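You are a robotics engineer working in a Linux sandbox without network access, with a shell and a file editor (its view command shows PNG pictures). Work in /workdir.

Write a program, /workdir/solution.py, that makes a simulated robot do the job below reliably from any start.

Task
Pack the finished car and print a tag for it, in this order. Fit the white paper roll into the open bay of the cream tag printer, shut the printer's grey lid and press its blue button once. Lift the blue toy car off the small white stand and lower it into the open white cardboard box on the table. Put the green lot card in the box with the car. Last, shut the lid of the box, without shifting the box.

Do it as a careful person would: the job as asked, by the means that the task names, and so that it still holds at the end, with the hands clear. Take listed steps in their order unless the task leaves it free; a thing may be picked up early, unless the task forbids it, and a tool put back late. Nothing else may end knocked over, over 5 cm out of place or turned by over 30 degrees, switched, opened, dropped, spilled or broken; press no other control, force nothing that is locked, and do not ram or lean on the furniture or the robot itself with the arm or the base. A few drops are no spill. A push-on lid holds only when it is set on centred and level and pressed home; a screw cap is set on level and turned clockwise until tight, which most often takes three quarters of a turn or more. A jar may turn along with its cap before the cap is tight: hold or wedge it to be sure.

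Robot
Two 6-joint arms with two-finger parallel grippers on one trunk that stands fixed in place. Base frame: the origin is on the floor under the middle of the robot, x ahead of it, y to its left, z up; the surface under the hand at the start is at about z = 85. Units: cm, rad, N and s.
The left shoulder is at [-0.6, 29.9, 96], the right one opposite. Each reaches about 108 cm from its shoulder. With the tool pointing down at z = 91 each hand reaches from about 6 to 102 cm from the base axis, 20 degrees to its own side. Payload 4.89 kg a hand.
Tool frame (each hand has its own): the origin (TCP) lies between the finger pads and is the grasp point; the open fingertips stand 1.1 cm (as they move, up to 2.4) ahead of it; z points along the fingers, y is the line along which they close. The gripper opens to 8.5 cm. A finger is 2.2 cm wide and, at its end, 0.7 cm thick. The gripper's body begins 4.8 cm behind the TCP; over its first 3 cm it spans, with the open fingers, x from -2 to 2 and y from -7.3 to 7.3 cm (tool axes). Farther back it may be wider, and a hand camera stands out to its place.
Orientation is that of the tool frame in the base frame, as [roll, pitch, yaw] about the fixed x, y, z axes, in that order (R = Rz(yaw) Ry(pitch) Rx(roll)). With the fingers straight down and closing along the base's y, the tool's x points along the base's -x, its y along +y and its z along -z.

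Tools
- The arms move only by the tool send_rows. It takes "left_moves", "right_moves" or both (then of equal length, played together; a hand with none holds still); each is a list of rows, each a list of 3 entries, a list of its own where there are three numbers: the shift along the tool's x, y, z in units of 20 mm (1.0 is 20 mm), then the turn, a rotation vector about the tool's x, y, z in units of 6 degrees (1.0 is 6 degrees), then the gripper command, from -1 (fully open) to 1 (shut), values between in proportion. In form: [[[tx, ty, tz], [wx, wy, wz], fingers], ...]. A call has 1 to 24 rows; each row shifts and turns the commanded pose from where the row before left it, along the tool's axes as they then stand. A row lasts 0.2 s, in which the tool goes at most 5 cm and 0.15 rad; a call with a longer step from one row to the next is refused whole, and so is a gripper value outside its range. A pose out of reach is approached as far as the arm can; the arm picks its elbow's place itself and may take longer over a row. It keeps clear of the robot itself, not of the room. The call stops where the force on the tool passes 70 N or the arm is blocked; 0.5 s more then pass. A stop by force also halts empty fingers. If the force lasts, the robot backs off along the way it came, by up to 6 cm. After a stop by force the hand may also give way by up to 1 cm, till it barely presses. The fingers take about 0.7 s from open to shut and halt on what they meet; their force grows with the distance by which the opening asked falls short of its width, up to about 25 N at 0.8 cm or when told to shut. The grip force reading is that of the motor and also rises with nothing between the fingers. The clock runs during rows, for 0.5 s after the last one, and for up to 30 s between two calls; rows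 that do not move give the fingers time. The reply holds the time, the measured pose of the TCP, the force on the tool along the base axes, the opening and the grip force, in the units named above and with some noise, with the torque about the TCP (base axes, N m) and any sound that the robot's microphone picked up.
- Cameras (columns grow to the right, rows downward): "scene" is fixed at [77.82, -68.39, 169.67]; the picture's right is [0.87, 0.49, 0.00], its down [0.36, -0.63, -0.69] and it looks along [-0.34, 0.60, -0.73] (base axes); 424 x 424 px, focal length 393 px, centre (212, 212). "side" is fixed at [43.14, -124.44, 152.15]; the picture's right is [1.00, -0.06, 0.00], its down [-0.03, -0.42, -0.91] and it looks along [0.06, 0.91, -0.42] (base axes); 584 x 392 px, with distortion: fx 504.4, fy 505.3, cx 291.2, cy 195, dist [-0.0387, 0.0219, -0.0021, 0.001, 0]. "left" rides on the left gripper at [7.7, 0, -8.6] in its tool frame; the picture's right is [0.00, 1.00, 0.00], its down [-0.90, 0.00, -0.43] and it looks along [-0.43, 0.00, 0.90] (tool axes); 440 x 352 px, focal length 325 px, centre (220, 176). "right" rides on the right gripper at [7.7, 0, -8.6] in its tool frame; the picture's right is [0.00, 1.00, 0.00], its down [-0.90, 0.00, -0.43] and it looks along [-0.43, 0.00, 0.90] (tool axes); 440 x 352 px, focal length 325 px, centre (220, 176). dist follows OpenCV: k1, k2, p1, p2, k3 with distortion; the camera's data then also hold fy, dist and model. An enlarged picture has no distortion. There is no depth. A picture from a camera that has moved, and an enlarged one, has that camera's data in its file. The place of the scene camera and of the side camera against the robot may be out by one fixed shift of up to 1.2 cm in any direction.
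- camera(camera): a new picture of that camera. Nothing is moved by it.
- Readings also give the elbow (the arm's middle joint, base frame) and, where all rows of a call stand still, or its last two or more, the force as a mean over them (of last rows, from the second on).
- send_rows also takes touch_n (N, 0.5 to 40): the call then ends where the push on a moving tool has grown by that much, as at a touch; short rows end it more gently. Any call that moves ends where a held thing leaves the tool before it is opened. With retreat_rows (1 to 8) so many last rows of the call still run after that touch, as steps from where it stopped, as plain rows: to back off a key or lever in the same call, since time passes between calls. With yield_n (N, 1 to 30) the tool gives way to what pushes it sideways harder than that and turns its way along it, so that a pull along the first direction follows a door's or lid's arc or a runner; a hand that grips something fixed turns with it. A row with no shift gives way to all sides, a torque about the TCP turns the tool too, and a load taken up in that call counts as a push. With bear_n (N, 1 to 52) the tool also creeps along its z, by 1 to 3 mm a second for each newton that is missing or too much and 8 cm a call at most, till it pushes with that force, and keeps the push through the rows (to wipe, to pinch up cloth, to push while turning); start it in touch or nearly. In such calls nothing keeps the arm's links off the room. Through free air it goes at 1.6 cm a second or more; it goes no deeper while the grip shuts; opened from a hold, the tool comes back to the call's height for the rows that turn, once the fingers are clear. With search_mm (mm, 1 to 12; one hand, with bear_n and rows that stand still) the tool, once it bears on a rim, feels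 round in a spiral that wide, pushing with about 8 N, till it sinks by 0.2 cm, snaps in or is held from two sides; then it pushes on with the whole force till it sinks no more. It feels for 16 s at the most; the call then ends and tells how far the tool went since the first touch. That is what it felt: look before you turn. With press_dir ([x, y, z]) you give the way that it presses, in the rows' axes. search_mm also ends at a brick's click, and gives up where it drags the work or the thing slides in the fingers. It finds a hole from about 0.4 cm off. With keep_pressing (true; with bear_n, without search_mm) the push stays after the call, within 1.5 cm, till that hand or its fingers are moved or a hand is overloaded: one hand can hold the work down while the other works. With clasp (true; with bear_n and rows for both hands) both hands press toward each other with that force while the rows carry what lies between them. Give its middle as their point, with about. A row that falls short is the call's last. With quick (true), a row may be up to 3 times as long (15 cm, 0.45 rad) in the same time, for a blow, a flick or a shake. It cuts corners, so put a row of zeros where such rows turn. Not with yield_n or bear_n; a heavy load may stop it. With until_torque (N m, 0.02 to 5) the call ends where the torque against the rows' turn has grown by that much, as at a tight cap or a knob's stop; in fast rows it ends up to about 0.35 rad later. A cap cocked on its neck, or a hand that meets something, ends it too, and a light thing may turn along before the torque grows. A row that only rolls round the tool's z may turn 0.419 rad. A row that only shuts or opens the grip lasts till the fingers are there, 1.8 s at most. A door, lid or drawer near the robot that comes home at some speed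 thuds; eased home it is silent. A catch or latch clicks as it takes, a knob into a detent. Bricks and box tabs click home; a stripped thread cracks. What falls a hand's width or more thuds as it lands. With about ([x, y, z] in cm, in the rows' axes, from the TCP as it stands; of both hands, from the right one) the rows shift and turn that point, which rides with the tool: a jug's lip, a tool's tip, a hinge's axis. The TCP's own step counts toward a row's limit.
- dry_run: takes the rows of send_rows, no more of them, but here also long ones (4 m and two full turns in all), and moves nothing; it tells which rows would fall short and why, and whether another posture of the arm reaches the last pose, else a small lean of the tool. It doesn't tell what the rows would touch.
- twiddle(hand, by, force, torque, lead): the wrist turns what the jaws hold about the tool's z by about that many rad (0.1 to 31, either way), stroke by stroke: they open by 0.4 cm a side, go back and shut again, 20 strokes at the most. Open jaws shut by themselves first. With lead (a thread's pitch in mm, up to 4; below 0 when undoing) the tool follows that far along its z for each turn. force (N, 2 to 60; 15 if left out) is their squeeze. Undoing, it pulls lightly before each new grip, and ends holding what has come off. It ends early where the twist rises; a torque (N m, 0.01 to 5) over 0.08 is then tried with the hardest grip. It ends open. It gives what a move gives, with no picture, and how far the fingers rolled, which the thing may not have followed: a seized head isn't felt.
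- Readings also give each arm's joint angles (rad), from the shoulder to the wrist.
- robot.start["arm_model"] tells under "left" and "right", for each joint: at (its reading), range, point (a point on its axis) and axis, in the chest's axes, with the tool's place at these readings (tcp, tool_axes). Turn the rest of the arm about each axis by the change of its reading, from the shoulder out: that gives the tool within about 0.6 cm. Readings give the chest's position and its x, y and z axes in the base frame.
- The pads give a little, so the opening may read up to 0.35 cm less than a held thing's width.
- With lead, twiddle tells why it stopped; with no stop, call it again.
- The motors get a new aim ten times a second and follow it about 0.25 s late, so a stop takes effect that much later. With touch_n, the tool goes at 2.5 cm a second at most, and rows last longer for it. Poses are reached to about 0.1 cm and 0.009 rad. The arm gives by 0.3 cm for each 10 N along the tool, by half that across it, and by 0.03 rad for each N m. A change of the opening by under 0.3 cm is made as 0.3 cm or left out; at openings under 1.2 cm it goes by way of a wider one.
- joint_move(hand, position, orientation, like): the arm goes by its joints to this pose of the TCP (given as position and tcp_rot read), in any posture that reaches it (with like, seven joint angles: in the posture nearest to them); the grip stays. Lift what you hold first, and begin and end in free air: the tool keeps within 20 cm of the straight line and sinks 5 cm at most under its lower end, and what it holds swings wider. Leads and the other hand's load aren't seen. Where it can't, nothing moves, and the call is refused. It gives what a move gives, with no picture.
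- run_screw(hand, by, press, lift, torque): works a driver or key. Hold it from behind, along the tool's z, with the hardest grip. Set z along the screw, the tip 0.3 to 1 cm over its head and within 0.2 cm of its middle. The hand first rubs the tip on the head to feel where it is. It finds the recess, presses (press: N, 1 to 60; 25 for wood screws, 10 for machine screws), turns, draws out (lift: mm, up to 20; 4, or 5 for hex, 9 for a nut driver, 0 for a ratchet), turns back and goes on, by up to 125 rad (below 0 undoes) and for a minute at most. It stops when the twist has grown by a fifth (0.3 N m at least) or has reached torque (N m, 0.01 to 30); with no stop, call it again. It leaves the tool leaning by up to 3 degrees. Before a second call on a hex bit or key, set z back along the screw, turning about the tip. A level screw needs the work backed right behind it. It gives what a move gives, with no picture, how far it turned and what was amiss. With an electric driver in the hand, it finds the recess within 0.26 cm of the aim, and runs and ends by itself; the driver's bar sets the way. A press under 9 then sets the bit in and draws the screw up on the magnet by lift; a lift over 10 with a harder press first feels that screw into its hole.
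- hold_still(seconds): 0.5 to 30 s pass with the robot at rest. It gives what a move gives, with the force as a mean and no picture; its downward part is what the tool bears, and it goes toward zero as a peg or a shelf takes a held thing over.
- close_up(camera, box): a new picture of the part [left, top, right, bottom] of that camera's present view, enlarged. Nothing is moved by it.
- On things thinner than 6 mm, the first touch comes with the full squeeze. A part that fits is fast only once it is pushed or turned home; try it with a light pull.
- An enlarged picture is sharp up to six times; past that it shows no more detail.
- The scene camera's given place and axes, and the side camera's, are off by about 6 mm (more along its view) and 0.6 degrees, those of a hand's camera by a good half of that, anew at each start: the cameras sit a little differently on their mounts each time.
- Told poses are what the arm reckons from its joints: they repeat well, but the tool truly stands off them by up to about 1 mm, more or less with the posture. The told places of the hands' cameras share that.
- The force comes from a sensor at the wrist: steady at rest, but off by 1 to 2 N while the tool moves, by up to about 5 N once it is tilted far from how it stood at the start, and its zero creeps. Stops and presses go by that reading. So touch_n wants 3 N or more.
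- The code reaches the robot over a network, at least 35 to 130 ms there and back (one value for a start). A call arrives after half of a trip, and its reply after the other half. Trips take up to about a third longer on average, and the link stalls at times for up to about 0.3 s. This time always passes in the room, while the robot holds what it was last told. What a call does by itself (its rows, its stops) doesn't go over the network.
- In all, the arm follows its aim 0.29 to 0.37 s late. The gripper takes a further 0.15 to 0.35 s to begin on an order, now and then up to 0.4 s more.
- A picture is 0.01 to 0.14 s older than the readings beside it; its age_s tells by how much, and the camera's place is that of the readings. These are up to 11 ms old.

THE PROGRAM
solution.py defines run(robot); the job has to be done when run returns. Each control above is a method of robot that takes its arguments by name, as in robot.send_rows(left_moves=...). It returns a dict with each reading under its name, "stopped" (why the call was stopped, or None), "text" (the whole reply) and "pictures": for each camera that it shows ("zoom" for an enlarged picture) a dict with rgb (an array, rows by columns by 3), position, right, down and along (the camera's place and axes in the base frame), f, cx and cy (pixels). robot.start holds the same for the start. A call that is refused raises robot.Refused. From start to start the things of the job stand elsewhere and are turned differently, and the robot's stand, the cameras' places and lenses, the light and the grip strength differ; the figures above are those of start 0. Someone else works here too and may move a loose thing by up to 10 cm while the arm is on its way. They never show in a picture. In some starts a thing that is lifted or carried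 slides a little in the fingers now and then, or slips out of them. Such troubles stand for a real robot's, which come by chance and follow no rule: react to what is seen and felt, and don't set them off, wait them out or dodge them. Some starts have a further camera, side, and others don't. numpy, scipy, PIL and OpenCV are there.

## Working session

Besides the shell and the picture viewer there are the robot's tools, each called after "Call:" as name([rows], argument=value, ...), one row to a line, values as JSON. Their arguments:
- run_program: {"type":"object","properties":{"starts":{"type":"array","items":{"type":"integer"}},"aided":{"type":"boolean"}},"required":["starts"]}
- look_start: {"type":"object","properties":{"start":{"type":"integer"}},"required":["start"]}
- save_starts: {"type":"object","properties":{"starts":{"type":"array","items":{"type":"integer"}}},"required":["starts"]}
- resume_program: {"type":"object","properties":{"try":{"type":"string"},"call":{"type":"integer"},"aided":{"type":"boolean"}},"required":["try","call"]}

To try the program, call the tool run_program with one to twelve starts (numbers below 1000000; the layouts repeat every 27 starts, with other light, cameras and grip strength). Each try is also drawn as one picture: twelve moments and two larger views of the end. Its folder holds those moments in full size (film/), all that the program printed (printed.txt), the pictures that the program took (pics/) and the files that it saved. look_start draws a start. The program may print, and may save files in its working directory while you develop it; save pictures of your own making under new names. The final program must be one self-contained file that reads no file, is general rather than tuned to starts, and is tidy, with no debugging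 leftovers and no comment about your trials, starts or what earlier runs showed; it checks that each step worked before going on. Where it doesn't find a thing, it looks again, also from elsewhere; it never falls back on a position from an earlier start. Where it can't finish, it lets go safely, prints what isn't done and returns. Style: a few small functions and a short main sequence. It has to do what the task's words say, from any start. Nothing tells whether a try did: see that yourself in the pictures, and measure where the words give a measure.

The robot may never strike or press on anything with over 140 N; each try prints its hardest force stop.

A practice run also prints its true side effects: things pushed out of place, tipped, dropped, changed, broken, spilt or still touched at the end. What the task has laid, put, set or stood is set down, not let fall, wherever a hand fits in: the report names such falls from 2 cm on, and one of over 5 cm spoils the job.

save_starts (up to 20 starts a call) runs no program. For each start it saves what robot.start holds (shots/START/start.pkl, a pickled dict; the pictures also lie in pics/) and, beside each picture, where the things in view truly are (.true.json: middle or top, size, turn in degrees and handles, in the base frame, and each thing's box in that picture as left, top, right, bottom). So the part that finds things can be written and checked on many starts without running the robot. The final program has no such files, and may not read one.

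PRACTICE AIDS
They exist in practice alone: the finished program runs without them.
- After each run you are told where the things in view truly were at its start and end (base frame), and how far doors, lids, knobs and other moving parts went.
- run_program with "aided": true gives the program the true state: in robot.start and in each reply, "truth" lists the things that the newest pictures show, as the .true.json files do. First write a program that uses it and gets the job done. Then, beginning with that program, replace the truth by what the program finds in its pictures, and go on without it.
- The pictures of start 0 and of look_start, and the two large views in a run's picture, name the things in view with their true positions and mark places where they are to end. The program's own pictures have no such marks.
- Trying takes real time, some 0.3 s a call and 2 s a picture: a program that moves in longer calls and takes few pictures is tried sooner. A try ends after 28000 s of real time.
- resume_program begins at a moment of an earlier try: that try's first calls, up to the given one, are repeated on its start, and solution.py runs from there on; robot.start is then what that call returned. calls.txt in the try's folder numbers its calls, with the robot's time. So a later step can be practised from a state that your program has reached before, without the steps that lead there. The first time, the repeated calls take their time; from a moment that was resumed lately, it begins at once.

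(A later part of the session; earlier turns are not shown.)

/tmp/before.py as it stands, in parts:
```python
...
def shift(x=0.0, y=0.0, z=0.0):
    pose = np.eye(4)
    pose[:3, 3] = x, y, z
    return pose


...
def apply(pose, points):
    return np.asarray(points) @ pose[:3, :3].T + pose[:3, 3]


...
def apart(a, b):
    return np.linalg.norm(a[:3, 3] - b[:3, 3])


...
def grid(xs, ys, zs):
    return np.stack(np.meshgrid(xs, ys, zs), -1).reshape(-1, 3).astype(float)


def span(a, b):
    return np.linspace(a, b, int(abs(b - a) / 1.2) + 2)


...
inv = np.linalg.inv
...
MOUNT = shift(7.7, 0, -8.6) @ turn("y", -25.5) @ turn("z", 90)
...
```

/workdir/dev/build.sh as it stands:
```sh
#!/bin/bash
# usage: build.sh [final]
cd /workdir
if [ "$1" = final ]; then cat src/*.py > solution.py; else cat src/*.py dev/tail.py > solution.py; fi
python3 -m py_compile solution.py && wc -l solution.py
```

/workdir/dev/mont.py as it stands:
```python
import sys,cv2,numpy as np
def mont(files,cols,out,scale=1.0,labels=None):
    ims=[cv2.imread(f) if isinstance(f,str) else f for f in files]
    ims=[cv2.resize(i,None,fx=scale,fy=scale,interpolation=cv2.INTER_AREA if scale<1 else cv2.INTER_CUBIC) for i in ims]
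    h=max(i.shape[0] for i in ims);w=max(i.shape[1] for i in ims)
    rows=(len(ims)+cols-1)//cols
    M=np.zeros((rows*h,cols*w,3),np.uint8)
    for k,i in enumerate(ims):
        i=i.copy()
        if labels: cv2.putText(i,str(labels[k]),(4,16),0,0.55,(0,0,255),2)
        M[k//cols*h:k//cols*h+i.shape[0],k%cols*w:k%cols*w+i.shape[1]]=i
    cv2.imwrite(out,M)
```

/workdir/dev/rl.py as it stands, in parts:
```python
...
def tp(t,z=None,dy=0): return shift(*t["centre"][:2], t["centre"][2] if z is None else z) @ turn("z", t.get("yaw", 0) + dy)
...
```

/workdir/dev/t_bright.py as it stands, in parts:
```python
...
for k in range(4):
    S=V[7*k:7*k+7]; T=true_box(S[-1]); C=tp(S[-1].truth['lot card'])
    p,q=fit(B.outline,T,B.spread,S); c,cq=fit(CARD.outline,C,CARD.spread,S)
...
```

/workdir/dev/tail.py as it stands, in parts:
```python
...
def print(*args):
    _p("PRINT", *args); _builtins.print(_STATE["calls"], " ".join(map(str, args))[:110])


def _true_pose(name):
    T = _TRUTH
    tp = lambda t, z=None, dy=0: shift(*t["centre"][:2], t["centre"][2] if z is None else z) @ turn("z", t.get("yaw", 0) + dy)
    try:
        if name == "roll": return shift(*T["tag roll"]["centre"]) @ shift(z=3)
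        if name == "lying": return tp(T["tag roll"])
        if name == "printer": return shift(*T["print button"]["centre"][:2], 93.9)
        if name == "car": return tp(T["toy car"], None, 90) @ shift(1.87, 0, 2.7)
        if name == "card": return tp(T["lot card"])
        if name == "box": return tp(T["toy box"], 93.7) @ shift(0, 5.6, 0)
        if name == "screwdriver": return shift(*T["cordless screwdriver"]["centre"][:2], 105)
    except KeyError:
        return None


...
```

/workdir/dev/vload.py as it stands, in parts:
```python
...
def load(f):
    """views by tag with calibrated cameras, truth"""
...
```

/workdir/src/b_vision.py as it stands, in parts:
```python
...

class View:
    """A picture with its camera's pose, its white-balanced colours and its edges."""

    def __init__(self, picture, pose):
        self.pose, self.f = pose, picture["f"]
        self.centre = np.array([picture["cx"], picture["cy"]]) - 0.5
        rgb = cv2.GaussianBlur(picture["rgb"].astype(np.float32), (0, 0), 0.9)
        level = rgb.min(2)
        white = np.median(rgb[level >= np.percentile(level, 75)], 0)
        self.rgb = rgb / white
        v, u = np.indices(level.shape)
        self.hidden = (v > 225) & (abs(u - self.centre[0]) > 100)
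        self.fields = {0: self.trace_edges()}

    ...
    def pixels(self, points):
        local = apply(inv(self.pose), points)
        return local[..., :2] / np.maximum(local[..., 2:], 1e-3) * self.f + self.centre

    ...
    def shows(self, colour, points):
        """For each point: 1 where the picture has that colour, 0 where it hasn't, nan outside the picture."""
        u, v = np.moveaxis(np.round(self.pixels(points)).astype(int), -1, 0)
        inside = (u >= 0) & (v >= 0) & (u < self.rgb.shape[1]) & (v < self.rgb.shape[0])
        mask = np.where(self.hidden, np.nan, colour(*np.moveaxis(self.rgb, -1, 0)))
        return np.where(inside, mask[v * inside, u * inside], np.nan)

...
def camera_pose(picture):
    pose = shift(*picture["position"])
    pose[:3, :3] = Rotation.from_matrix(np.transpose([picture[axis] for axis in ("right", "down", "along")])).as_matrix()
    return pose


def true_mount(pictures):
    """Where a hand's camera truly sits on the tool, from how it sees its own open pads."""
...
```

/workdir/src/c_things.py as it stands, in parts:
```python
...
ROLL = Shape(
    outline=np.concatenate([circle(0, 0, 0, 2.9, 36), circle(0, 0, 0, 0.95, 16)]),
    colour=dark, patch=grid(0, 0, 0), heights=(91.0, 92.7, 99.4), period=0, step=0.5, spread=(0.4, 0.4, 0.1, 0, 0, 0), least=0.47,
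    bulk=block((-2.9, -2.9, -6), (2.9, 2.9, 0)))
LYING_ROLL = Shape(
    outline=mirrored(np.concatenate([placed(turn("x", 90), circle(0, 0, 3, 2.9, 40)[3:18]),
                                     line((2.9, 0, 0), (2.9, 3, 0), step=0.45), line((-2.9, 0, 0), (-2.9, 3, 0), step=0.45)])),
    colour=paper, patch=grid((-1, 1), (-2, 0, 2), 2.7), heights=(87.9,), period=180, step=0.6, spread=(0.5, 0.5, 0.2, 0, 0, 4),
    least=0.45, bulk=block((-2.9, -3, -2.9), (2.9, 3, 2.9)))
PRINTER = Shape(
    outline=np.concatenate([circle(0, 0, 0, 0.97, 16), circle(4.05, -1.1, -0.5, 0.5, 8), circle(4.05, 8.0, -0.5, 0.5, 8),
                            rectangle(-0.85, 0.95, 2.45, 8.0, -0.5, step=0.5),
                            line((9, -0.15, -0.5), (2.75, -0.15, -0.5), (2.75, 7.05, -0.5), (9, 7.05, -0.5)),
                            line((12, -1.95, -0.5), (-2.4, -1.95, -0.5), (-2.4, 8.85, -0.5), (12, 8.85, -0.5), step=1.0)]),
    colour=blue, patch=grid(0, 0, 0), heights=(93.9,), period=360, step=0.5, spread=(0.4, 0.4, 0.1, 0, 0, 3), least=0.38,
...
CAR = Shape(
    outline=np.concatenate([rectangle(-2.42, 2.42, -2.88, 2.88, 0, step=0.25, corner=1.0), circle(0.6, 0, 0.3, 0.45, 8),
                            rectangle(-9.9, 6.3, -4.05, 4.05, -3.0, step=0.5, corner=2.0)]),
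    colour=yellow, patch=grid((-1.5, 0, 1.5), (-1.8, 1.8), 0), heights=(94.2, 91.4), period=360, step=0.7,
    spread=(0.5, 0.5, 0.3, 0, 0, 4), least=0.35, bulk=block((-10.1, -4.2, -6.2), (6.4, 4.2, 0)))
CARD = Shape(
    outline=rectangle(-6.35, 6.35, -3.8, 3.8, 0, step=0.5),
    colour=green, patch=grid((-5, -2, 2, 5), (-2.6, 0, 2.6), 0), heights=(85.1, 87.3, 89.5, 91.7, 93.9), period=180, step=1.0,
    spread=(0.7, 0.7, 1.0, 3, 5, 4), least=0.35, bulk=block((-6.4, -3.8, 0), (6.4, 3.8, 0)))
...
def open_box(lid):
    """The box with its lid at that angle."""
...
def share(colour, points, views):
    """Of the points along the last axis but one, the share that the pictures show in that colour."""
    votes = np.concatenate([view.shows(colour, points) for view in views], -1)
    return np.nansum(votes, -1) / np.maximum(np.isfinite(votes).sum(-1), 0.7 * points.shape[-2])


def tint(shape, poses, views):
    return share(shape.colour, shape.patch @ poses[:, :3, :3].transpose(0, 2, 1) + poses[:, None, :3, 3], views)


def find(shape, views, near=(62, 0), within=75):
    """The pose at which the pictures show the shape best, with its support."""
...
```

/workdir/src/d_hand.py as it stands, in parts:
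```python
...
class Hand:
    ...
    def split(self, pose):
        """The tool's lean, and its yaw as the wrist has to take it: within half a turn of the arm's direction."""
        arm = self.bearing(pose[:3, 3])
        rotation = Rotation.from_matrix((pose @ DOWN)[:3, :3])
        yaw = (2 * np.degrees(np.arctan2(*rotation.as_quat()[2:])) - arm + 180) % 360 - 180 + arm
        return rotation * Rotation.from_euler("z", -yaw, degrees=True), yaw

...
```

```bash
cd /workdir && cp src/b_vision.py old/b_vision_wb_old.py && python3 - <<'E'
def sub(f,a,b):
    s=open(f).read(); assert s.count(a)==1,(f,a,s.count(a)); open(f,'w').write(s.replace(a,b))
f='src/b_vision.py'
sub(f,'''        level = rgb.min(2)
        white = np.median(rgb[level >= np.percentile(level, 75)], 0)
        self.rgb = rgb / white
        v, u = np.indices(level.shape)
''','''        self.rgb = balanced(rgb)
        v, u = np.indices(rgb.shape[:2])
''')
sub(f,'''class View:
''','''def balanced(rgb):
    """Colours relative to the table's white; what is overexposed neither sets the colour cast nor takes on a tint."""
    level, burnt = rgb.min(2), rgb > 250
    sound = ~burnt.any(2)
    cast = np.median(rgb[sound & (level >= np.percentile(level[sound], 75))], 0)
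    return np.maximum(rgb * cast.min() / cast, burnt * level[..., None]) / np.percentile(level, 87.5).astype(np.float32)


class View:
''')
E
cat > dev/t_wb.py <<'E'
import sys,json,os
exec(open('/workdir/dev/rl.py').read())
new=balanced
def old(rgb):
    level=rgb.min(2); return rgb/np.median(rgb[level>=np.percentile(level,75)],0)
def pic(f):
    j=json.load(open(f[:-3]+'json')); j['rgb']=cv2.imread(f)[...,::-1].copy(); return j
for run in sys.argv[1:]:
    fs=[f for f in sorted(glob.glob(f'/workdir/runs/{run}/pics/*.png')) if f.endswith(('left.png','right.png'))]
    res={}
    for name,balanced in (('old',old),('new',new)):
        corr={s:inv(MOUNT)@true_mount([pic(f) for f in fs[:4] if s in f]) for s in ('left','right')}
        n=7 if run.startswith('057') else 6
        V=[View(pic(f),camera_pose(pic(f))@corr['left' if 'left' in f else 'right']) for f in fs[4:4+n]]
        res[name]=[find(S,V) for S in (ROLL,LYING_ROLL,PRINTER,CAR,CARD,open_box(100))]
    print(run.ljust(14),*[f"{k} {a[1]:.2f}>{b[1]:.2f}{'!' if a[0] is None or b[0] is None or apart(a[0],b[0])>1.5 else ' '}" for k,a,b in zip('roll lying printer car card box'.split(),res['old'],res['new'])],flush=True)
E
export OMP_NUM_THREADS=1 OPENBLAS_NUM_THREADS=1
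python3 dev/t_wb.py 047_start1023 047_start1021 057_start1025 051_start1025 041_start40 043_start54 051_start1022 045_start16 046_start80 050_start1002 050_start999 050_start1020 046_start74 > /tmp/w1.txt 2>&1 &
python3 dev/t_wb.py 047_start1015 046_start70 045_start68 046_start77 035_start9 045_start23 044_start58 050_start1000 040_start20 047_start1009 045_start1 052_start1004 052_start1014 > /tmp/w2.txt 2>&1; wait; cat /tmp/w1.txt /tmp/w2.txt
```

```text
047_start1023  roll 0.79>0.80  lying 0.34>0.36! printer 0.73>0.73  car 0.77>0.77  card 0.73>0.74  box 0.50>0.66 
047_start1021  roll 0.79>0.80  lying 0.30>0.33! printer 0.69>0.69  car 0.77>0.77  card 0.77>0.76  box 0.46>0.54 
057_start1025  roll 0.68>0.69  lying 0.22>0.00! printer 0.71>0.74  car 0.75>0.76  card 0.00>0.35! box 0.25>0.57!
051_start1025  roll 0.59>0.62  lying 0.31>0.00! printer 0.71>0.71  car 0.75>0.74  card 0.00>0.16! box 0.26>0.58!
041_start40    roll 0.69>0.70  lying 0.33>0.28! printer 0.71>0.71  car 0.77>0.77  card 0.80>0.79  box 0.22>0.66!
043_start54    roll 0.73>0.74  lying 0.32>0.31! printer 0.67>0.67  car 0.75>0.75  card 0.65>0.66  box 0.68>0.68 
051_start1022  roll 0.74>0.74  lying 0.33>0.34! printer 0.71>0.71  car 0.75>0.75  card 0.70>0.70  box 0.51>0.57 
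045_start16    roll 0.83>0.83  lying 0.32>0.32! printer 0.74>0.74  car 0.75>0.75  card 0.69>0.69  box 0.39>0.54 
046_start80    roll 0.74>0.78  lying 0.22>0.17! printer 0.66>0.65  car 0.75>0.75  card 0.63>0.68  box 0.23>0.63!
050_start1002  roll 0.69>0.69  lying 0.26>0.27  printer 0.61>0.61  car 0.75>0.75  card 0.57>0.57  box 0.37>0.55 
050_start999   roll 0.77>0.75  lying 0.33>0.16! printer 0.76>0.78  car 0.74>0.74  card 0.69>0.75  box 0.60>0.69 
050_start1020  roll 0.77>0.78  lying 0.18>0.00! printer 0.63>0.69  car 0.79>0.79  card 0.59>0.67  box 0.68>0.68 
046_start74    roll 0.84>0.82  lying 0.24>0.29! printer 0.74>0.74  car 0.76>0.76  card 0.66>0.68  box 0.57>0.72 
047_start1015  roll 0.83>0.82  lying 0.31>0.15! printer 0.72>0.74  car 0.75>0.75  card 0.67>0.74  box 0.54>0.55 
046_start70    roll 0.80>0.80  lying 0.32>0.32  printer 0.70>0.70  car 0.75>0.75  card 0.68>0.68  box 0.55>0.56 
045_start68    roll 0.71>0.71  lying 0.32>0.32! printer 0.68>0.68  car 0.76>0.76  card 0.62>0.62  box 0.51>0.65 
046_start77    roll 0.66>0.67  lying 0.38>0.38  printer 0.71>0.71  car 0.76>0.75  card 0.68>0.68  box 0.68>0.68 
035_start9     roll 0.79>0.80  lying 0.21>0.16! printer 0.69>0.71  car 0.72>0.72  card 0.73>0.77  box 0.49>0.60 
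045_start23    roll 0.73>0.74  lying 0.32>0.42! printer 0.77>0.77  car 0.73>0.73  card 0.66>0.68  box 0.53>0.59 
044_start58    roll 0.82>0.81  lying 0.32>0.41! printer 0.73>0.73  car 0.75>0.75  card 0.74>0.73  box 0.47>0.47 
050_start1000  roll 0.80>0.79  lying 0.44>0.11! printer 0.75>0.75  car 0.74>0.74  card 0.63>0.70  box 0.60>0.60 
040_start20    roll 0.68>0.68  lying 0.35>0.15! printer 0.63>0.63  car 0.73>0.73  card 0.64>0.66  box 0.62>0.62 
047_start1009  roll 0.77>0.78  lying 0.33>0.35! printer 0.69>0.69  car 0.69>0.69  card 0.73>0.72  box 0.52>0.57 
045_start1     roll 0.73>0.73  lying 0.33>0.32  printer 0.77>0.77  car 0.74>0.74  card 0.82>0.82  box 0.59>0.59 
052_start1004  roll 0.86>0.86  lying 0.43>0.43  printer 0.76>0.76  car 0.71>0.71  card 0.81>0.81  box 0.69>0.69 
052_start1014  roll 0.70>0.71  lying 0.30>0.24! printer 0.69>0.69  car 0.72>0.72  card 0.75>0.77  box 0.45>0.45 
```

```bash
cd /workdir && cat > dev/t_wb2.py <<'E'
import sys,json,os
exec(open('/workdir/dev/rl.py').read())
new=balanced
def old(rgb):
    level=rgb.min(2); return rgb/np.median(rgb[level>=np.percentile(level,75)],0)
R={}
def rec(k,run,c,a): R.setdefault(k,[]).append((a[0],a[1],run,c))
for f in sys.argv[1:]:
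    run=f.split('/')[-2]
    for p in pickle.load(open(f,'rb')):
        if 'pose' not in p or 'hidden' not in p: continue
        T=p['truth']; cam=p['pose']; jobs=[]
        try:
            pr=shift(*T['print button']['centre'][:2],93.9); lid=T['printer lid']['now']; roll=T['tag roll']; bx=tp(T['toy box'],93.7)@shift(0,5.6,0); card=T['lot card']
        except KeyError: continue
        inbay=roll['centre'][0]>pr[0,3]+4 and abs(roll['centre'][1]-pr[1,3]-3.45)<2
        if p['hand']=='right' and apart(cam,pr)<30 and cam[2,3]>115 and cam[2,3]<122 and cam[0,3]>pr[0,3]-9:
            if lid>60: jobs.append((f'roll in {inbay}',pale,apply(pr,grid((6.1,6.9,7.7),np.linspace(1.25,5.65,9),-1.9))))
            jobs.append((f'printer shut {lid<3}',pale,apply(pr,grid((3.2,5,7),(-1.1,3.45,8),0.2))))
            if lid<3: jobs.append(('tag',pale,apply(pr,grid(span(-6,-3.5),span(1.5,5.4),-6))))
        if p['hand']=='left' and cam[2,2]<-0.99 and apart(cam,bx@shift(0,-5,32))<4:
            bl=T['box lid']['now']; cin=apart(tp(card),bx@shift(0,-5.6,-4))<7
            if bl>50: jobs.append((f'card in {cin}',green,apply(bx,grid(span(-9,9),np.arange(-10.8,0,0.4),0))))
            jobs.append((f'box shut pale {bl<3}',pale,apply(bx,grid(span(-9,9),span(-10.5,-0.5),0))))
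        lying=roll.get('tilt',0)>80 and roll['centre'][2]<88.3 and not inbay and p.get('seat') is None
        if not jobs and not lying: continue
        V=[]
        for balanced in (old,new):
            v=View(p['pic'],cam); v.hidden=np.unpackbits(p['hidden'])[:v.hidden.size].reshape(v.hidden.shape).astype(bool); V.append(v)
        for k,c,P in jobs: rec(k,run,p['call'],[float(share(c,P,[v])) for v in V])
        if lying:
            P=apply(tp(roll),LYING_ROLL.patch)
            if np.isfinite(V[0].shows(paper,P)).all(): rec('lying tint',run,p['call'],[float(share(paper,P,[v])) for v in V])
for k,v in sorted(R.items()):
    a=np.array([x[:2] for x in v]); print(k.ljust(22),len(v),'old',np.percentile(a[:,0],(0,5,50,95,100)).round(3),'new',np.percentile(a[:,1],(0,5,50,95,100)).round(3),'worst change',max(v,key=lambda x:abs(x[0]-x[1])))
E
export OMP_NUM_THREADS=1; python3 dev/t_wb2.py runs/03[56]_*/pics.pkl runs/04[03456]_*/pics.pkl runs/052_*/pics.pkl 2>&1 | sed 's/np.float64//g' | cut -c1-220
```

```text
box shut pale False    526 old [0.   0.04 0.14 0.75 0.86] new [0.   0.04 0.14 0.75 0.86] worst change (0.19411764705882353, 0.16470588235294117, '044_start68', 152)
box shut pale True     45 old [0.98 0.99 0.99 1.   1.  ] new [0.98 0.99 0.99 1.   1.  ] worst change (1.0, 1.0, '035_start10', 177)
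card in False          479 old [0.   0.   0.   0.   0.01] new [0.   0.   0.   0.   0.01] worst change (0.004357298474945534, 0.002178649237472767, '036_start17', 383)
card in True           47 old [0.08 0.09 0.12 0.16 0.35] new [0.08 0.09 0.12 0.16 0.35] worst change (0.12854030501089325, 0.14161220043572983, '046_start75', 173)
lying tint             40 old [0.   0.   0.83 1.   1.  ] new [0.   0.   0.67 1.   1.  ] worst change (0.0, 1.0, '040_start19', 235)
printer shut False     183 old [0.   0.57 0.67 1.   1.  ] new [0.   0.57 0.67 1.   1.  ] worst change (0.6666666666666666, 0.6666666666666666, '035_start10', 24)
printer shut True      112 old [0. 0. 0. 0. 0.] new [0. 0. 0. 0. 0.] worst change (0.0, 0.0, '035_start10', 67)
roll in False          127 old [0. 0. 0. 0. 0.] new [0. 0. 0. 0. 0.] worst change (0.0, 0.0, '035_start10', 24)
roll in True           56 old [1. 1. 1. 1. 1.] new [1. 1. 1. 1. 1.] worst change (1.0, 1.0, '035_start10', 58)
tag                    112 old [0.   0.   0.21 1.   1.  ] new [0.   0.   0.21 1.   1.  ] worst change (0.0, 0.0, '035_start10', 67)
```

```bash
cd /workdir && cat > dev/t_wb3.py <<'E'
import sys,json,os
exec(open('/workdir/dev/rl.py').read())
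new=balanced
def old(rgb):
    level=rgb.min(2); return rgb/np.median(rgb[level>=np.percentile(level,75)],0)
ims=[];labs=[]
for f in sys.argv[1:]:
    run=f.split('/')[-2]
    for p in pickle.load(open(f,'rb')):
        if 'pose' not in p or 'hidden' not in p or 'tag roll' not in p['truth']: continue
        roll=p['truth']['tag roll']
        if not(roll.get('tilt',0)>80 and roll['centre'][2]<88.3 and p.get('seat') is None): continue
        V=[]
        for balanced in (old,new):
            v=View(p['pic'],p['pose']); v.hidden=np.unpackbits(p['hidden'])[:v.hidden.size].reshape(v.hidden.shape).astype(bool); V.append(v)
        P=apply(tp(roll),LYING_ROLL.patch)
        if not np.isfinite(V[0].shows(paper,P)).all(): continue
        u=np.round(v.pixels(P)).astype(int); raw=p['pic']['rgb']
        print(run,p['call'],p['hand'],roll['centre'],[round(float(share(paper,P,[v])),2) for v in V],np.median(raw[u[:,1],u[:,0]],0),*[np.median(v.rgb[u[:,1],u[:,0]],0) for v in V])
E
export OMP_NUM_THREADS=1; python3 dev/t_wb3.py runs/03[56]_*/pics.pkl runs/04[03456]_*/pics.pkl runs/052_*/pics.pkl 2>&1 | cut -c1-200
```

```text
040_start19 178 right [63.3, -26.1, 87.9] [0.5, 0.17] [240.  243.5 252. ] [1.04 1.04 0.99] [1.04 1.04 1.04]
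040_start19 187 right [63.3, -26.1, 87.9] [0.83, 1.0] [200.5 204.5 221. ] [1.03 1.04 0.99] [1.03 1.04 0.98]
040_start19 189 right [63.3, -26.1, 87.9] [0.5, 0.5] [189.5 194.  210. ] [0.97 0.98 0.94] [0.97 0.98 0.94]
040_start19 222 left [40.0, -12.3, 87.9] [1.0, 1.0] [206.  212.  225.5] [0.99 0.99 0.95] [0.99 0.99 0.95]
040_start19 232 right [40.0, -12.3, 87.9] [1.0, 1.0] [219.5 223.5 237. ] [1.05 1.05 1.  ] [1.05 1.05 1.  ]
040_start19 235 right [40.0, -12.3, 87.9] [0.0, 1.0] [227.  231.5 247. ] [1.   1.01 0.98] [1.   1.   0.94]
040_start19 242 left [40.0, -12.3, 87.9] [0.33, 0.33] [192.  199.  212.5] [0.95 0.95 0.92] [0.95 0.95 0.92]
040_start19 252 right [40.0, -12.3, 87.9] [1.0, 1.0] [227.  229.5 244. ] [1.08 1.07 1.01] [1.08 1.07 1.  ]
040_start19 255 right [40.0, -12.3, 87.9] [0.5, 1.0] [226.  230.  244.5] [1.02 1.02 0.98] [1.02 1.02 0.96]
040_start19 258 right [40.0, -12.3, 87.9] [0.0, 0.5] [219.5 224.5 241.5] [0.97 0.98 0.95] [0.97 0.97 0.92]
040_start19 262 left [40.0, -12.3, 87.9] [1.0, 1.0] [192.5 199.5 212.5] [1.01 1.01 0.97] [1.01 1.01 0.97]
040_start19 272 right [40.0, -12.3, 87.9] [1.0, 1.0] [221. 224. 237.] [1.08 1.07 1.02] [1.08 1.07 1.01]
040_start19 275 right [40.0, -12.3, 87.9] [0.33, 1.0] [229. 232. 247.] [1.02 1.02 0.98] [1.02 1.02 0.96]
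040_start19 283 right [40.0, -12.3, 87.9] [1.0, 1.0] [224.  227.  241.5] [1.09 1.08 1.02] [1.09 1.08 1.02]
040_start19 285 right [40.0, -12.3, 87.9] [0.33, 0.33] [197. 203. 219.] [0.96 0.97 0.93] [0.96 0.97 0.93]
040_start20 119 right [64.5, -24.2, 87.9] [0.0, 0.0] [210.  223.5 249. ] [0.99 0.99 0.98] [0.99 0.98 0.96]
040_start20 122 right [64.5, -24.2, 87.9] [0.5, 0.0] [224.  238.  254.5] [1.02 1.02 1.  ] [1.02 1.02 1.02]
040_start20 125 right [64.5, -24.2, 87.9] [1.0, 0.0] [227.5 241.5 255. ] [1.09 1.09 1.  ] [1.09 1.1  1.09]
040_start20 142 right [64.5, -24.2, 87.9] [0.5, 0.0] [222.5 235.5 254. ] [1.04 1.04 1.  ] [1.04 1.02 1.04]
040_start20 159 right [64.5, -24.2, 87.9] [0.5, 0.0] [212.5 226.  249.5] [1.01 1.01 0.98] [1.01 1.   0.98]
040_start20 165 right [64.5, -24.2, 87.9] [1.0, 0.17] [216.5 230.  254. ] [1.07 1.08 1.01] [1.07 1.07 1.07]
040_start20 182 right [64.5, -24.2, 87.9] [0.5, 0.33] [213.  225.5 249.5] [1.02 1.02 0.98] [1.02 1.01 1.  ]
040_start20 185 right [64.5, -24.2, 87.9] [0.5, 0.0] [233.  248.5 255. ] [1.03 1.03 1.  ] [1.03 1.03 1.03]
040_start20 191 right [64.5, -24.2, 87.9] [0.5, 0.5] [208.  221.5 247.5] [1.05 1.05 1.02] [1.05 1.06 1.03]
040_start20 193 right [64.5, -24.2, 87.9] [0.5, 0.0] [197.  209.5 236. ] [1.   1.   0.96] [1.   1.   0.98]
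040_start21 81 right [66.1, -27.2, 87.9] [0.83, 0.33] [220.5 234.  247.5] [1.05 1.05 0.99] [1.05 1.05 1.03]
040_start21 84 right [66.1, -27.2, 87.9] [0.83, 0.83] [198.5 212.  225. ] [1.05 1.05 0.99] [1.05 1.05 0.99]
040_start21 89 right [66.1, -27.2, 87.9] [1.0, 1.0] [203.  217.5 230.5] [1.15 1.15 1.08] [1.15 1.15 1.08]
040_start21 91 right [66.1, -27.2, 87.9] [1.0, 1.0] [182. 195. 209.] [1.11 1.12 1.06] [1.11 1.12 1.06]
040_start5 84 right [69.3, -25.9, 87.9] [1.0, 1.0] [193.  200.5 213.5] [1.03 1.02 0.98] [1.03 1.02 0.98]
040_start7 80 right [66.7, -25.3, 87.8] [1.0, 1.0] [186.5 198.5 211.5] [1.08 1.08 1.02] [1.08 1.08 1.02]
040_start7 83 right [66.7, -25.3, 87.8] [1.0, 1.0] [210.  223.5 239.5] [1.08 1.08 1.02] [1.08 1.08 1.02]
040_start7 88 right [66.7, -25.3, 87.8] [1.0, 1.0] [197.5 209.5 224. ] [1.18 1.18 1.12] [1.18 1.18 1.12]
040_start7 90 right [66.7, -25.3, 87.8] [1.0, 1.0] [194.5 208.5 223.5] [1.12 1.13 1.07] [1.12 1.13 1.07]
052_start1014 73 left [40.0, -0.2, 87.9] [1.0, 1.0] [172.5 177.5 189. ] [1.04 1.04 1.  ] [1.04 1.04 1.  ]
052_start1014 76 left [40.0, -0.2, 87.9] [0.5, 0.5] [179.5 183.5 195. ] [0.93 0.93 0.9 ] [0.93 0.93 0.9 ]
052_start1014 83 right [40.0, -0.2, 87.9] [1.0, 0.17] [244.  250.5 255. ] [1.1  1.09 1.01] [1.1 1.1 1.1]
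052_start1014 86 right [40.0, -0.2, 87.9] [1.0, 1.0] [222.  226.5 237.5] [1.04 1.03 0.99] [1.04 1.03 0.98]
052_start1014 94 right [40.0, -0.2, 87.9] [0.5, 0.0] [242. 247. 254.] [1.05 1.04 1.  ] [1.05 1.04 1.05]
052_start1014 96 right [40.0, -0.2, 87.9] [0.5, 0.5] [188.5 194.  207. ] [0.94 0.94 0.9 ] [0.94 0.94 0.9 ]
```

```bash
cd /workdir && python3 - <<'E'
def sub(f,a,b):
    s=open(f).read(); assert s.count(a)==1,(f,a,s.count(a)); open(f,'w').write(s.replace(a,b))
f='src/b_vision.py'
s=open(f).read(); a=s[s.index('def balanced'):s.index('class View')]
sub(f,a,'''def balanced(rgb):
    """Colours relative to the table's white. Its cast is taken where it isn't overexposed; where it is, it stays white."""
    level, burnt = rgb.min(2), rgb > 250
    white, sound = float(np.percentile(level, 87.5)), ~burnt.any(2)
    cast = np.median(rgb[sound & (level >= np.percentile(level[sound], 75))], 0)
    return np.maximum(rgb * cast.min() / cast, burnt * np.minimum(level, white)[..., None]) / white


''')
E
export OMP_NUM_THREADS=1 OPENBLAS_NUM_THREADS=1; python3 dev/t_wb3.py runs/040_*/pics.pkl runs/052_*/pics.pkl 2>&1 | awk '{print $1,$2,$7,$8}' | tr '\n' ';'; echo
python3 dev/t_wb.py 047_start1023 047_start1021 057_start1025 051_start1025 041_start40 043_start54 051_start1022 045_start16 046_start80 050_start1002 050_start999 050_start1020 046_start74 > /tmp/w1.txt 2>&1 &
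python3 dev/t_wb.py 047_start1015 046_start70 045_start68 046_start77 035_start9 045_start23 044_start58 050_start1000 040_start20 047_start1009 045_start1 052_start1004 052_start1014 > /tmp/w2.txt 2>&1; wait; cat /tmp/w1.txt /tmp/w2.txt
```

```text
040_start19 178 [0.5, 0.67];040_start19 187 [0.83, 1.0];040_start19 189 [0.5, 0.5];040_start19 222 [1.0, 1.0];040_start19 232 [1.0, 1.0];040_start19 235 [0.0, 1.0];040_start19 242 [0.33, 0.33];040_start19 252 [1.0, 1.0];040_start19 255 [0.5, 1.0];040_start19 258 [0.0, 0.5];040_start19 262 [1.0, 1.0];040_start19 272 [1.0, 1.0];040_start19 275 [0.33, 1.0];040_start19 283 [1.0, 1.0];040_start19 285 [0.33, 0.33];040_start20 119 [0.0, 0.0];040_start20 122 [0.5, 0.5];040_start20 125 [1.0, 1.0];040_start20 142 [0.5, 0.5];040_start20 159 [0.5, 0.5];040_start20 165 [1.0, 1.0];040_start20 182 [0.5, 0.83];040_start20 185 [0.5, 0.5];040_start20 191 [0.5, 1.0];040_start20 193 [0.5, 0.5];040_start21 81 [0.83, 0.83];040_start21 84 [0.83, 0.83];040_start21 89 [1.0, 1.0];040_start21 91 [1.0, 1.0];040_start5 84 [1.0, 1.0];040_start7 80 [1.0, 1.0];040_start7 83 [1.0, 1.0];040_start7 88 [1.0, 1.0];040_start7 90 [1.0, 1.0];052_start1014 73 [1.0, 1.0];052_start1014 76 [0.5, 0.5];052_start1014 83 [1.0, 1.0];052_start1014 86 [1.0, 1.0];052_start1014 94 [0.5, 0.5];052_start1014 96 [0.5, 0.5];
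047_start1023  roll 0.79>0.79  lying 0.34>0.35! printer 0.73>0.74  car 0.77>0.77  card 0.73>0.73  box 0.50>0.66 
047_start1021  roll 0.79>0.79  lying 0.30>0.31! printer 0.69>0.69  car 0.77>0.77  card 0.77>0.77  box 0.46>0.54 
057_start1025  roll 0.68>0.68  lying 0.22>0.34! printer 0.71>0.74  car 0.75>0.76  card 0.00>0.34! box 0.25>0.57!
051_start1025  roll 0.59>0.60  lying 0.31>0.31  printer 0.71>0.71  car 0.75>0.74  card 0.00>0.18! box 0.26>0.58!
041_start40    roll 0.69>0.69  lying 0.33>0.33  printer 0.71>0.71  car 0.77>0.77  card 0.80>0.79  box 0.22>0.69!
043_start54    roll 0.73>0.73  lying 0.32>0.31! printer 0.67>0.67  car 0.75>0.75  card 0.65>0.65  box 0.68>0.68 
051_start1022  roll 0.74>0.74  lying 0.33>0.34! printer 0.71>0.71  car 0.75>0.75  card 0.70>0.70  box 0.51>0.57 
045_start16    roll 0.83>0.84  lying 0.32>0.32  printer 0.74>0.74  car 0.75>0.75  card 0.69>0.69  box 0.39>0.54 
046_start80    roll 0.74>0.74  lying 0.22>0.34! printer 0.66>0.65  car 0.75>0.75  card 0.63>0.69  box 0.23>0.63!
050_start1002  roll 0.69>0.69  lying 0.26>0.27  printer 0.61>0.61  car 0.75>0.75  card 0.57>0.57  box 0.37>0.55 
050_start999   roll 0.77>0.76  lying 0.33>0.33  printer 0.76>0.78  car 0.74>0.74  card 0.69>0.75  box 0.60>0.69 
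050_start1020  roll 0.77>0.79  lying 0.18>0.19  printer 0.63>0.69  car 0.79>0.79  card 0.59>0.70  box 0.68>0.68 
046_start74    roll 0.84>0.84  lying 0.24>0.24! printer 0.74>0.74  car 0.76>0.76  card 0.66>0.68  box 0.57>0.72 
047_start1015  roll 0.83>0.84  lying 0.31>0.22! printer 0.72>0.72  car 0.75>0.75  card 0.67>0.73  box 0.54>0.55 
046_start70    roll 0.80>0.80  lying 0.32>0.33  printer 0.70>0.70  car 0.75>0.75  card 0.68>0.68  box 0.55>0.56 
045_start68    roll 0.71>0.71  lying 0.32>0.32! printer 0.68>0.68  car 0.76>0.76  card 0.62>0.62  box 0.51>0.65 
046_start77    roll 0.66>0.66  lying 0.38>0.38  printer 0.71>0.71  car 0.76>0.75  card 0.68>0.68  box 0.68>0.68 
035_start9     roll 0.79>0.80  lying 0.21>0.24! printer 0.69>0.71  car 0.72>0.72  card 0.73>0.75  box 0.49>0.60 
045_start23    roll 0.73>0.70  lying 0.32>0.34! printer 0.77>0.77  car 0.73>0.73  card 0.66>0.69  box 0.53>0.59 
044_start58    roll 0.82>0.81  lying 0.32>0.32  printer 0.73>0.73  car 0.75>0.75  card 0.74>0.74  box 0.47>0.47 
050_start1000  roll 0.80>0.79  lying 0.44>0.44  printer 0.75>0.75  car 0.74>0.74  card 0.63>0.68  box 0.60>0.60 
040_start20    roll 0.68>0.68  lying 0.35>0.34! printer 0.63>0.63  car 0.73>0.73  card 0.64>0.66  box 0.62>0.62 
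047_start1009  roll 0.77>0.77  lying 0.33>0.33  printer 0.69>0.69  car 0.69>0.69  card 0.73>0.73  box 0.52>0.57 
045_start1     roll 0.73>0.73  lying 0.33>0.32  printer 0.77>0.77  car 0.74>0.74  card 0.82>0.82  box 0.59>0.59 
052_start1004  roll 0.86>0.86  lying 0.43>0.43  printer 0.76>0.76  car 0.71>0.71  card 0.81>0.81  box 0.69>0.69 
052_start1014  roll 0.70>0.70  lying 0.30>0.30  printer 0.69>0.69  car 0.72>0.72  card 0.75>0.76  box 0.45>0.45 
```

```bash
cd /workdir && dev/build.sh && diff <(cat old/src051/*.py) <(cat src/*.py)
```

```text
1196 solution.py
85a86,93
> def balanced(rgb):
>     """Colours relative to the table's white. Its cast is taken where it isn't overexposed; where it is, it stays white."""
>     level, burnt = rgb.min(2), rgb > 250
>     white, sound = float(np.percentile(level, 87.5)), ~burnt.any(2)
>     cast = np.median(rgb[sound & (level >= np.percentile(level[sound], 75))], 0)
>     return np.maximum(rgb * cast.min() / cast, burnt * np.minimum(level, white)[..., None]) / white
> 
> 
93,96c101,102
<         level = rgb.min(2)
<         white = np.median(rgb[level >= np.percentile(level, 75)], 0)
<         self.rgb = rgb / white
<         v, u = np.indices(level.shape)
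---
>         self.rgb = balanced(rgb)
>         v, u = np.indices(rgb.shape[:2])
199,200c205,212
< def mount_error(pictures):
<     """How a hand's camera truly sits on its mount, from where it sees its own open pads."""
---
> def camera_pose(picture):
>     pose = shift(*picture["position"])
>     pose[:3, :3] = Rotation.from_matrix(np.transpose([picture[axis] for axis in ("right", "down", "along")])).as_matrix()
>     return pose
> 
> 
> def true_mount(pictures):
>     """Where a hand's camera truly sits on the tool, from how it sees its own open pads."""
207c219
<     return inv(error) if quality > 0.4 else np.eye(4)
---
>     return MOUNT @ inv(error) if quality > 0.4 else MOUNT
384d395
<         self.correction = mount_error([robot.start["pictures"][side], robot.camera(camera=side)["pictures"][side]])
385a397,398
>         pictures = [robot.start["pictures"][side], robot.camera(camera=side)["pictures"][side]]
>         self.correction = inv(camera_pose(pictures[0])) @ self.pose @ true_mount(pictures)
504,506c517
<         pose = shift(*picture["position"])
<         pose[:3, :3] = Rotation.from_matrix(np.transpose([picture[axis] for axis in ("right", "down", "along")])).as_matrix()
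<         view = View(picture, pose @ self.correction)
---
>         view = View(picture, camera_pose(picture) @ self.correction)
556c567,568
< # Sets of spots (x, y toward the hand's own side, pitch) at which a hand looks to survey the table.
---
> # Sets of spots (x, y toward the hand's own side, pitch) at which a hand looks to survey the table. As the table is
> # longer on the left, the left hand adds the far spot to each set.
558a571
> FAR_SPOT = 70, 56, 20
578,579c591,592
<         for hand in self.hands:
<             for x, y, pitch in outlook:
---
>         for hand, spots in (self.left, (*outlook, FAR_SPOT)), (self.right, outlook):
>             for x, y, pitch in spots:
```

Call:
run_program(starts=[1025,1014], aided=true)

```text
start 1025: the program ran to its end; ended at 547 s after 289 calls; force stops 0; side effects: none; picture: runs/058_start1025/film.png
truly, at the start (base frame, cm): tag roll middle [35.3, -22.8, 88.0], turned -6.0 degrees; printer lid middle [89.1, -25.5, 98.4], turned to 80.0 degrees (shut 0.0, open 105.0); print button middle [77.5, -28.9, 93.5], slid to -0.0 (shut 0.0, open 0.3); toy car middle [58.7, 34.2, 91.5], turned -35.0 degrees; toy box middle [35.9, -3.3, 89.3], turned 111.0 degrees; lot card middle [38.9, -37.0, 91.7], turned -90.0 degrees; box lid middle [29.7, -5.7, 99.8], turned to 100.0 degrees (shut 0.0, open 150.0); direction switch middle [61.5, -11.5, 103.9], slid to -0.5 (shut -0.5, open 0.5); cordless screwdriver middle [63.5, -11.5, 97.5], turned -90.0 degrees; spare screw middle [52.0, -7.6, 85.8], turned 10.0 degrees; start button middle [61.9, 6.5, 88.7], slid to -0.0 (shut 0.0, open 0.3); stop button middle [61.9, 0.5, 88.7], slid to -0.0 (shut 0.0, open 0.3); spare screw middle [53.9, -7.5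, 85.8], turned -70.0 degrees; spare screw middle [53.0, -8.8, 85.9], turned -55.0 degrees; tape measure middle [39.0, -37.0, 88.3], turned -90.0 degrees; parts tray middle [53.2, -10.0, 86.2], turned -92.0 degrees
truly, at the end (base frame, cm): tag roll middle [84.0, -25.5, 89.3], turned 0.0 degrees; printer lid middle [85.1, -25.5, 93.9], turned to -0.0 degrees (shut 0.0, open 105.0); print button middle [77.5, -28.9, 93.5], slid to -0.0 (shut 0.0, open 0.3); toy car middle [36.5, -3.3, 88.9], turned -158.0 degrees; toy box middle [36.0, -3.3, 89.3], turned 111.0 degrees; lot card middle [32.5, -4.6, 89.0], turned 112.0 degrees; box lid middle [36.6, -3.1, 93.6], turned to -0.0 degrees (shut 0.0, open 150.0); tape measure middle [39.0, -37.0, 88.3], turned -90.0 degrees; bench scale tare button middle [54.9, -54.0, 86.9], slid to -0.0 (shut 0.0, open 0.2); bench scale middle [63.5, -48.5, 85.9], turned -90.0 degrees
truly, parts that move: printer lid turns from 0 (shut) to 105 (open) degrees: 80 at the start, -0 to 80 on the way, -0 at the end; print button slides from 0 (shut) to 3 (open) mm: -0 at the start, -0 to 3 on the way, -0 at the end; box lid turns from 0 (shut) to 150 (open) degrees: 100 at the start, -0 to 100.6 on the way, -0 at the end; direction switch slides from -5 (shut) to 5 (open) mm: -5 at the start, -5 to -5 on the way, -5 at the end; start button slides from 0 (shut) to 3 (open) mm: -0 at the start, -0 to -0 on the way, -0 at the end; stop button slides from 0 (shut) to 3 (open) mm: -0 at the start, -0 to -0 on the way, -0 at the end; front right wheel turns from 0 (shut) to 360 (open) degrees: 0 at the start, -2.2 to 7.9 on the way, 7.9 at the end; rear right wheel turns from 0 (shut) to 360 (open) degrees: 0 at the start, -31.9 to 0 on the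 way, -31.8 at the end
40 Trouble: the roll slipped out of the fingers
142 Trouble: the car slipped out of the fingers
289 All done.

start 1014: the program ran to its end; ended at 386 s after 194 calls; force stops 0; side effects: none; picture: runs/058_start1014/film.png
truly, at the start (base frame, cm): tag roll middle [47.4, -8.5, 88.0], turned 156.0 degrees; printer lid middle [94.1, -20.5, 98.4], turned to 80.0 degrees (shut 0.0, open 105.0); print button middle [82.5, -23.9, 93.5], slid to -0.0 (shut 0.0, open 0.3); toy car middle [63.7, 39.2, 91.5], turned -35.0 degrees; toy box middle [46.4, 22.1, 89.3], turned -89.0 degrees; lot card middle [43.9, -32.0, 91.7], turned -90.0 degrees; box lid middle [53.0, 22.2, 99.8], turned to 100.0 degrees (shut 0.0, open 150.0); cordless screwdriver middle [68.5, -6.5, 97.5], turned -90.0 degrees; spare wheel middle [60.7, -20.3, 86.0], turned -47.0 degrees; spare wheel middle [60.8, -16.5, 86.0], turned -82.0 degrees; parts tray middle [62.5, -19.5, 86.8], turned -88.0 degrees; tape measure middle [44.0, -32.0, 88.3], turned -90.0 degrees; spare wheel middle [64.3, -18.1, 86.0], turned -58.0 degrees; spare wheel middle [64.1, -22.2, 86.0], turned -71.0 degrees; spare screw middle [58.0, -5.6, 85.8], turned -130.0 degrees; parts tray middle [58.2, -5.0, 86.2], turned -92.0 degrees
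truly, at the end (base frame, cm): tag roll middle [89.0, -21.1, 89.3], turned 180.0 degrees; printer lid middle [90.1, -20.5, 93.9], turned to -0.0 degrees (shut 0.0, open 105.0); print button middle [82.5, -23.9, 93.5], slid to -0.0 (shut 0.0, open 0.3); toy car middle [45.4, 22.2, 88.9], turned -179.0 degrees; toy box middle [46.0, 22.1, 89.3], turned -89.0 degrees; lot card middle [49.7, 22.4, 89.0], turned 91.0 degrees; box lid middle [45.5, 22.1, 93.6], turned to -0.0 degrees (shut 0.0, open 150.0); tape measure middle [44.0, -32.0, 88.3], turned -90.0 degrees; bench scale tare button middle [59.9, -49.0, 86.9], slid to -0.0 (shut 0.0, open 0.2); front left wheel middle [41.7, 27.1, 87.1], turned to -0.0 degrees (shut 0.0, open 360.0); car roof middle [45.5, 20.5, 91.5], turned -179.0 degrees
truly, parts that move: printer lid turns from 0 (shut) to 105 (open) degrees: 80 at the start, -0 to 80 on the way, -0 at the end; print button slides from 0 (shut) to 3 (open) mm: -0 at the start, -0 to 2.5 on the way, -0 at the end; box lid turns from 0 (shut) to 150 (open) degrees: 100 at the start, -0 to 101 on the way, -0 at the end; front right wheel turns from 0 (shut) to 360 (open) degrees: 0 at the start, 0 to 0 on the way, -0 at the end; rear right wheel turns from 0 (shut) to 360 (open) degrees: 0 at the start, 0 to 0 on the way, 0 at the end; front left wheel turns from 0 (shut) to 360 (open) degrees: 0 at the start, -0.2 to 0 on the way, -0 at the end; rear left wheel turns from 0 (shut) to 360 (open) degrees: 0 at the start, -0.4 to 0 on the way, -0.3 at the end; direction switch slides from -5 (shut) to 5 (open) mm: -5 at the start, -5 to -5 on the way, -5 at the end
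194 All done.
```

```bash
cd /workdir && cat dev/build.sh && dev/build.sh final && cp solution.py old/final059.py && wc -l solution.py && md5sum solution.py && python3 -c "import ast;ast.parse(open('solution.py').read())" && grep -n "open(\|imwrite\|truth\|pickle\|save" solution.py | head
```

```text
#!/bin/bash
# usage: build.sh [final]
cd /workdir
if [ "$1" = final ]; then cat src/*.py > solution.py; else cat src/*.py dev/tail.py > solution.py; fi
python3 -m py_compile solution.py && wc -l solution.py
1015 solution.py
1015 solution.py
1c3c0b104bb17de7b40397d26c38a76d  solution.py
```

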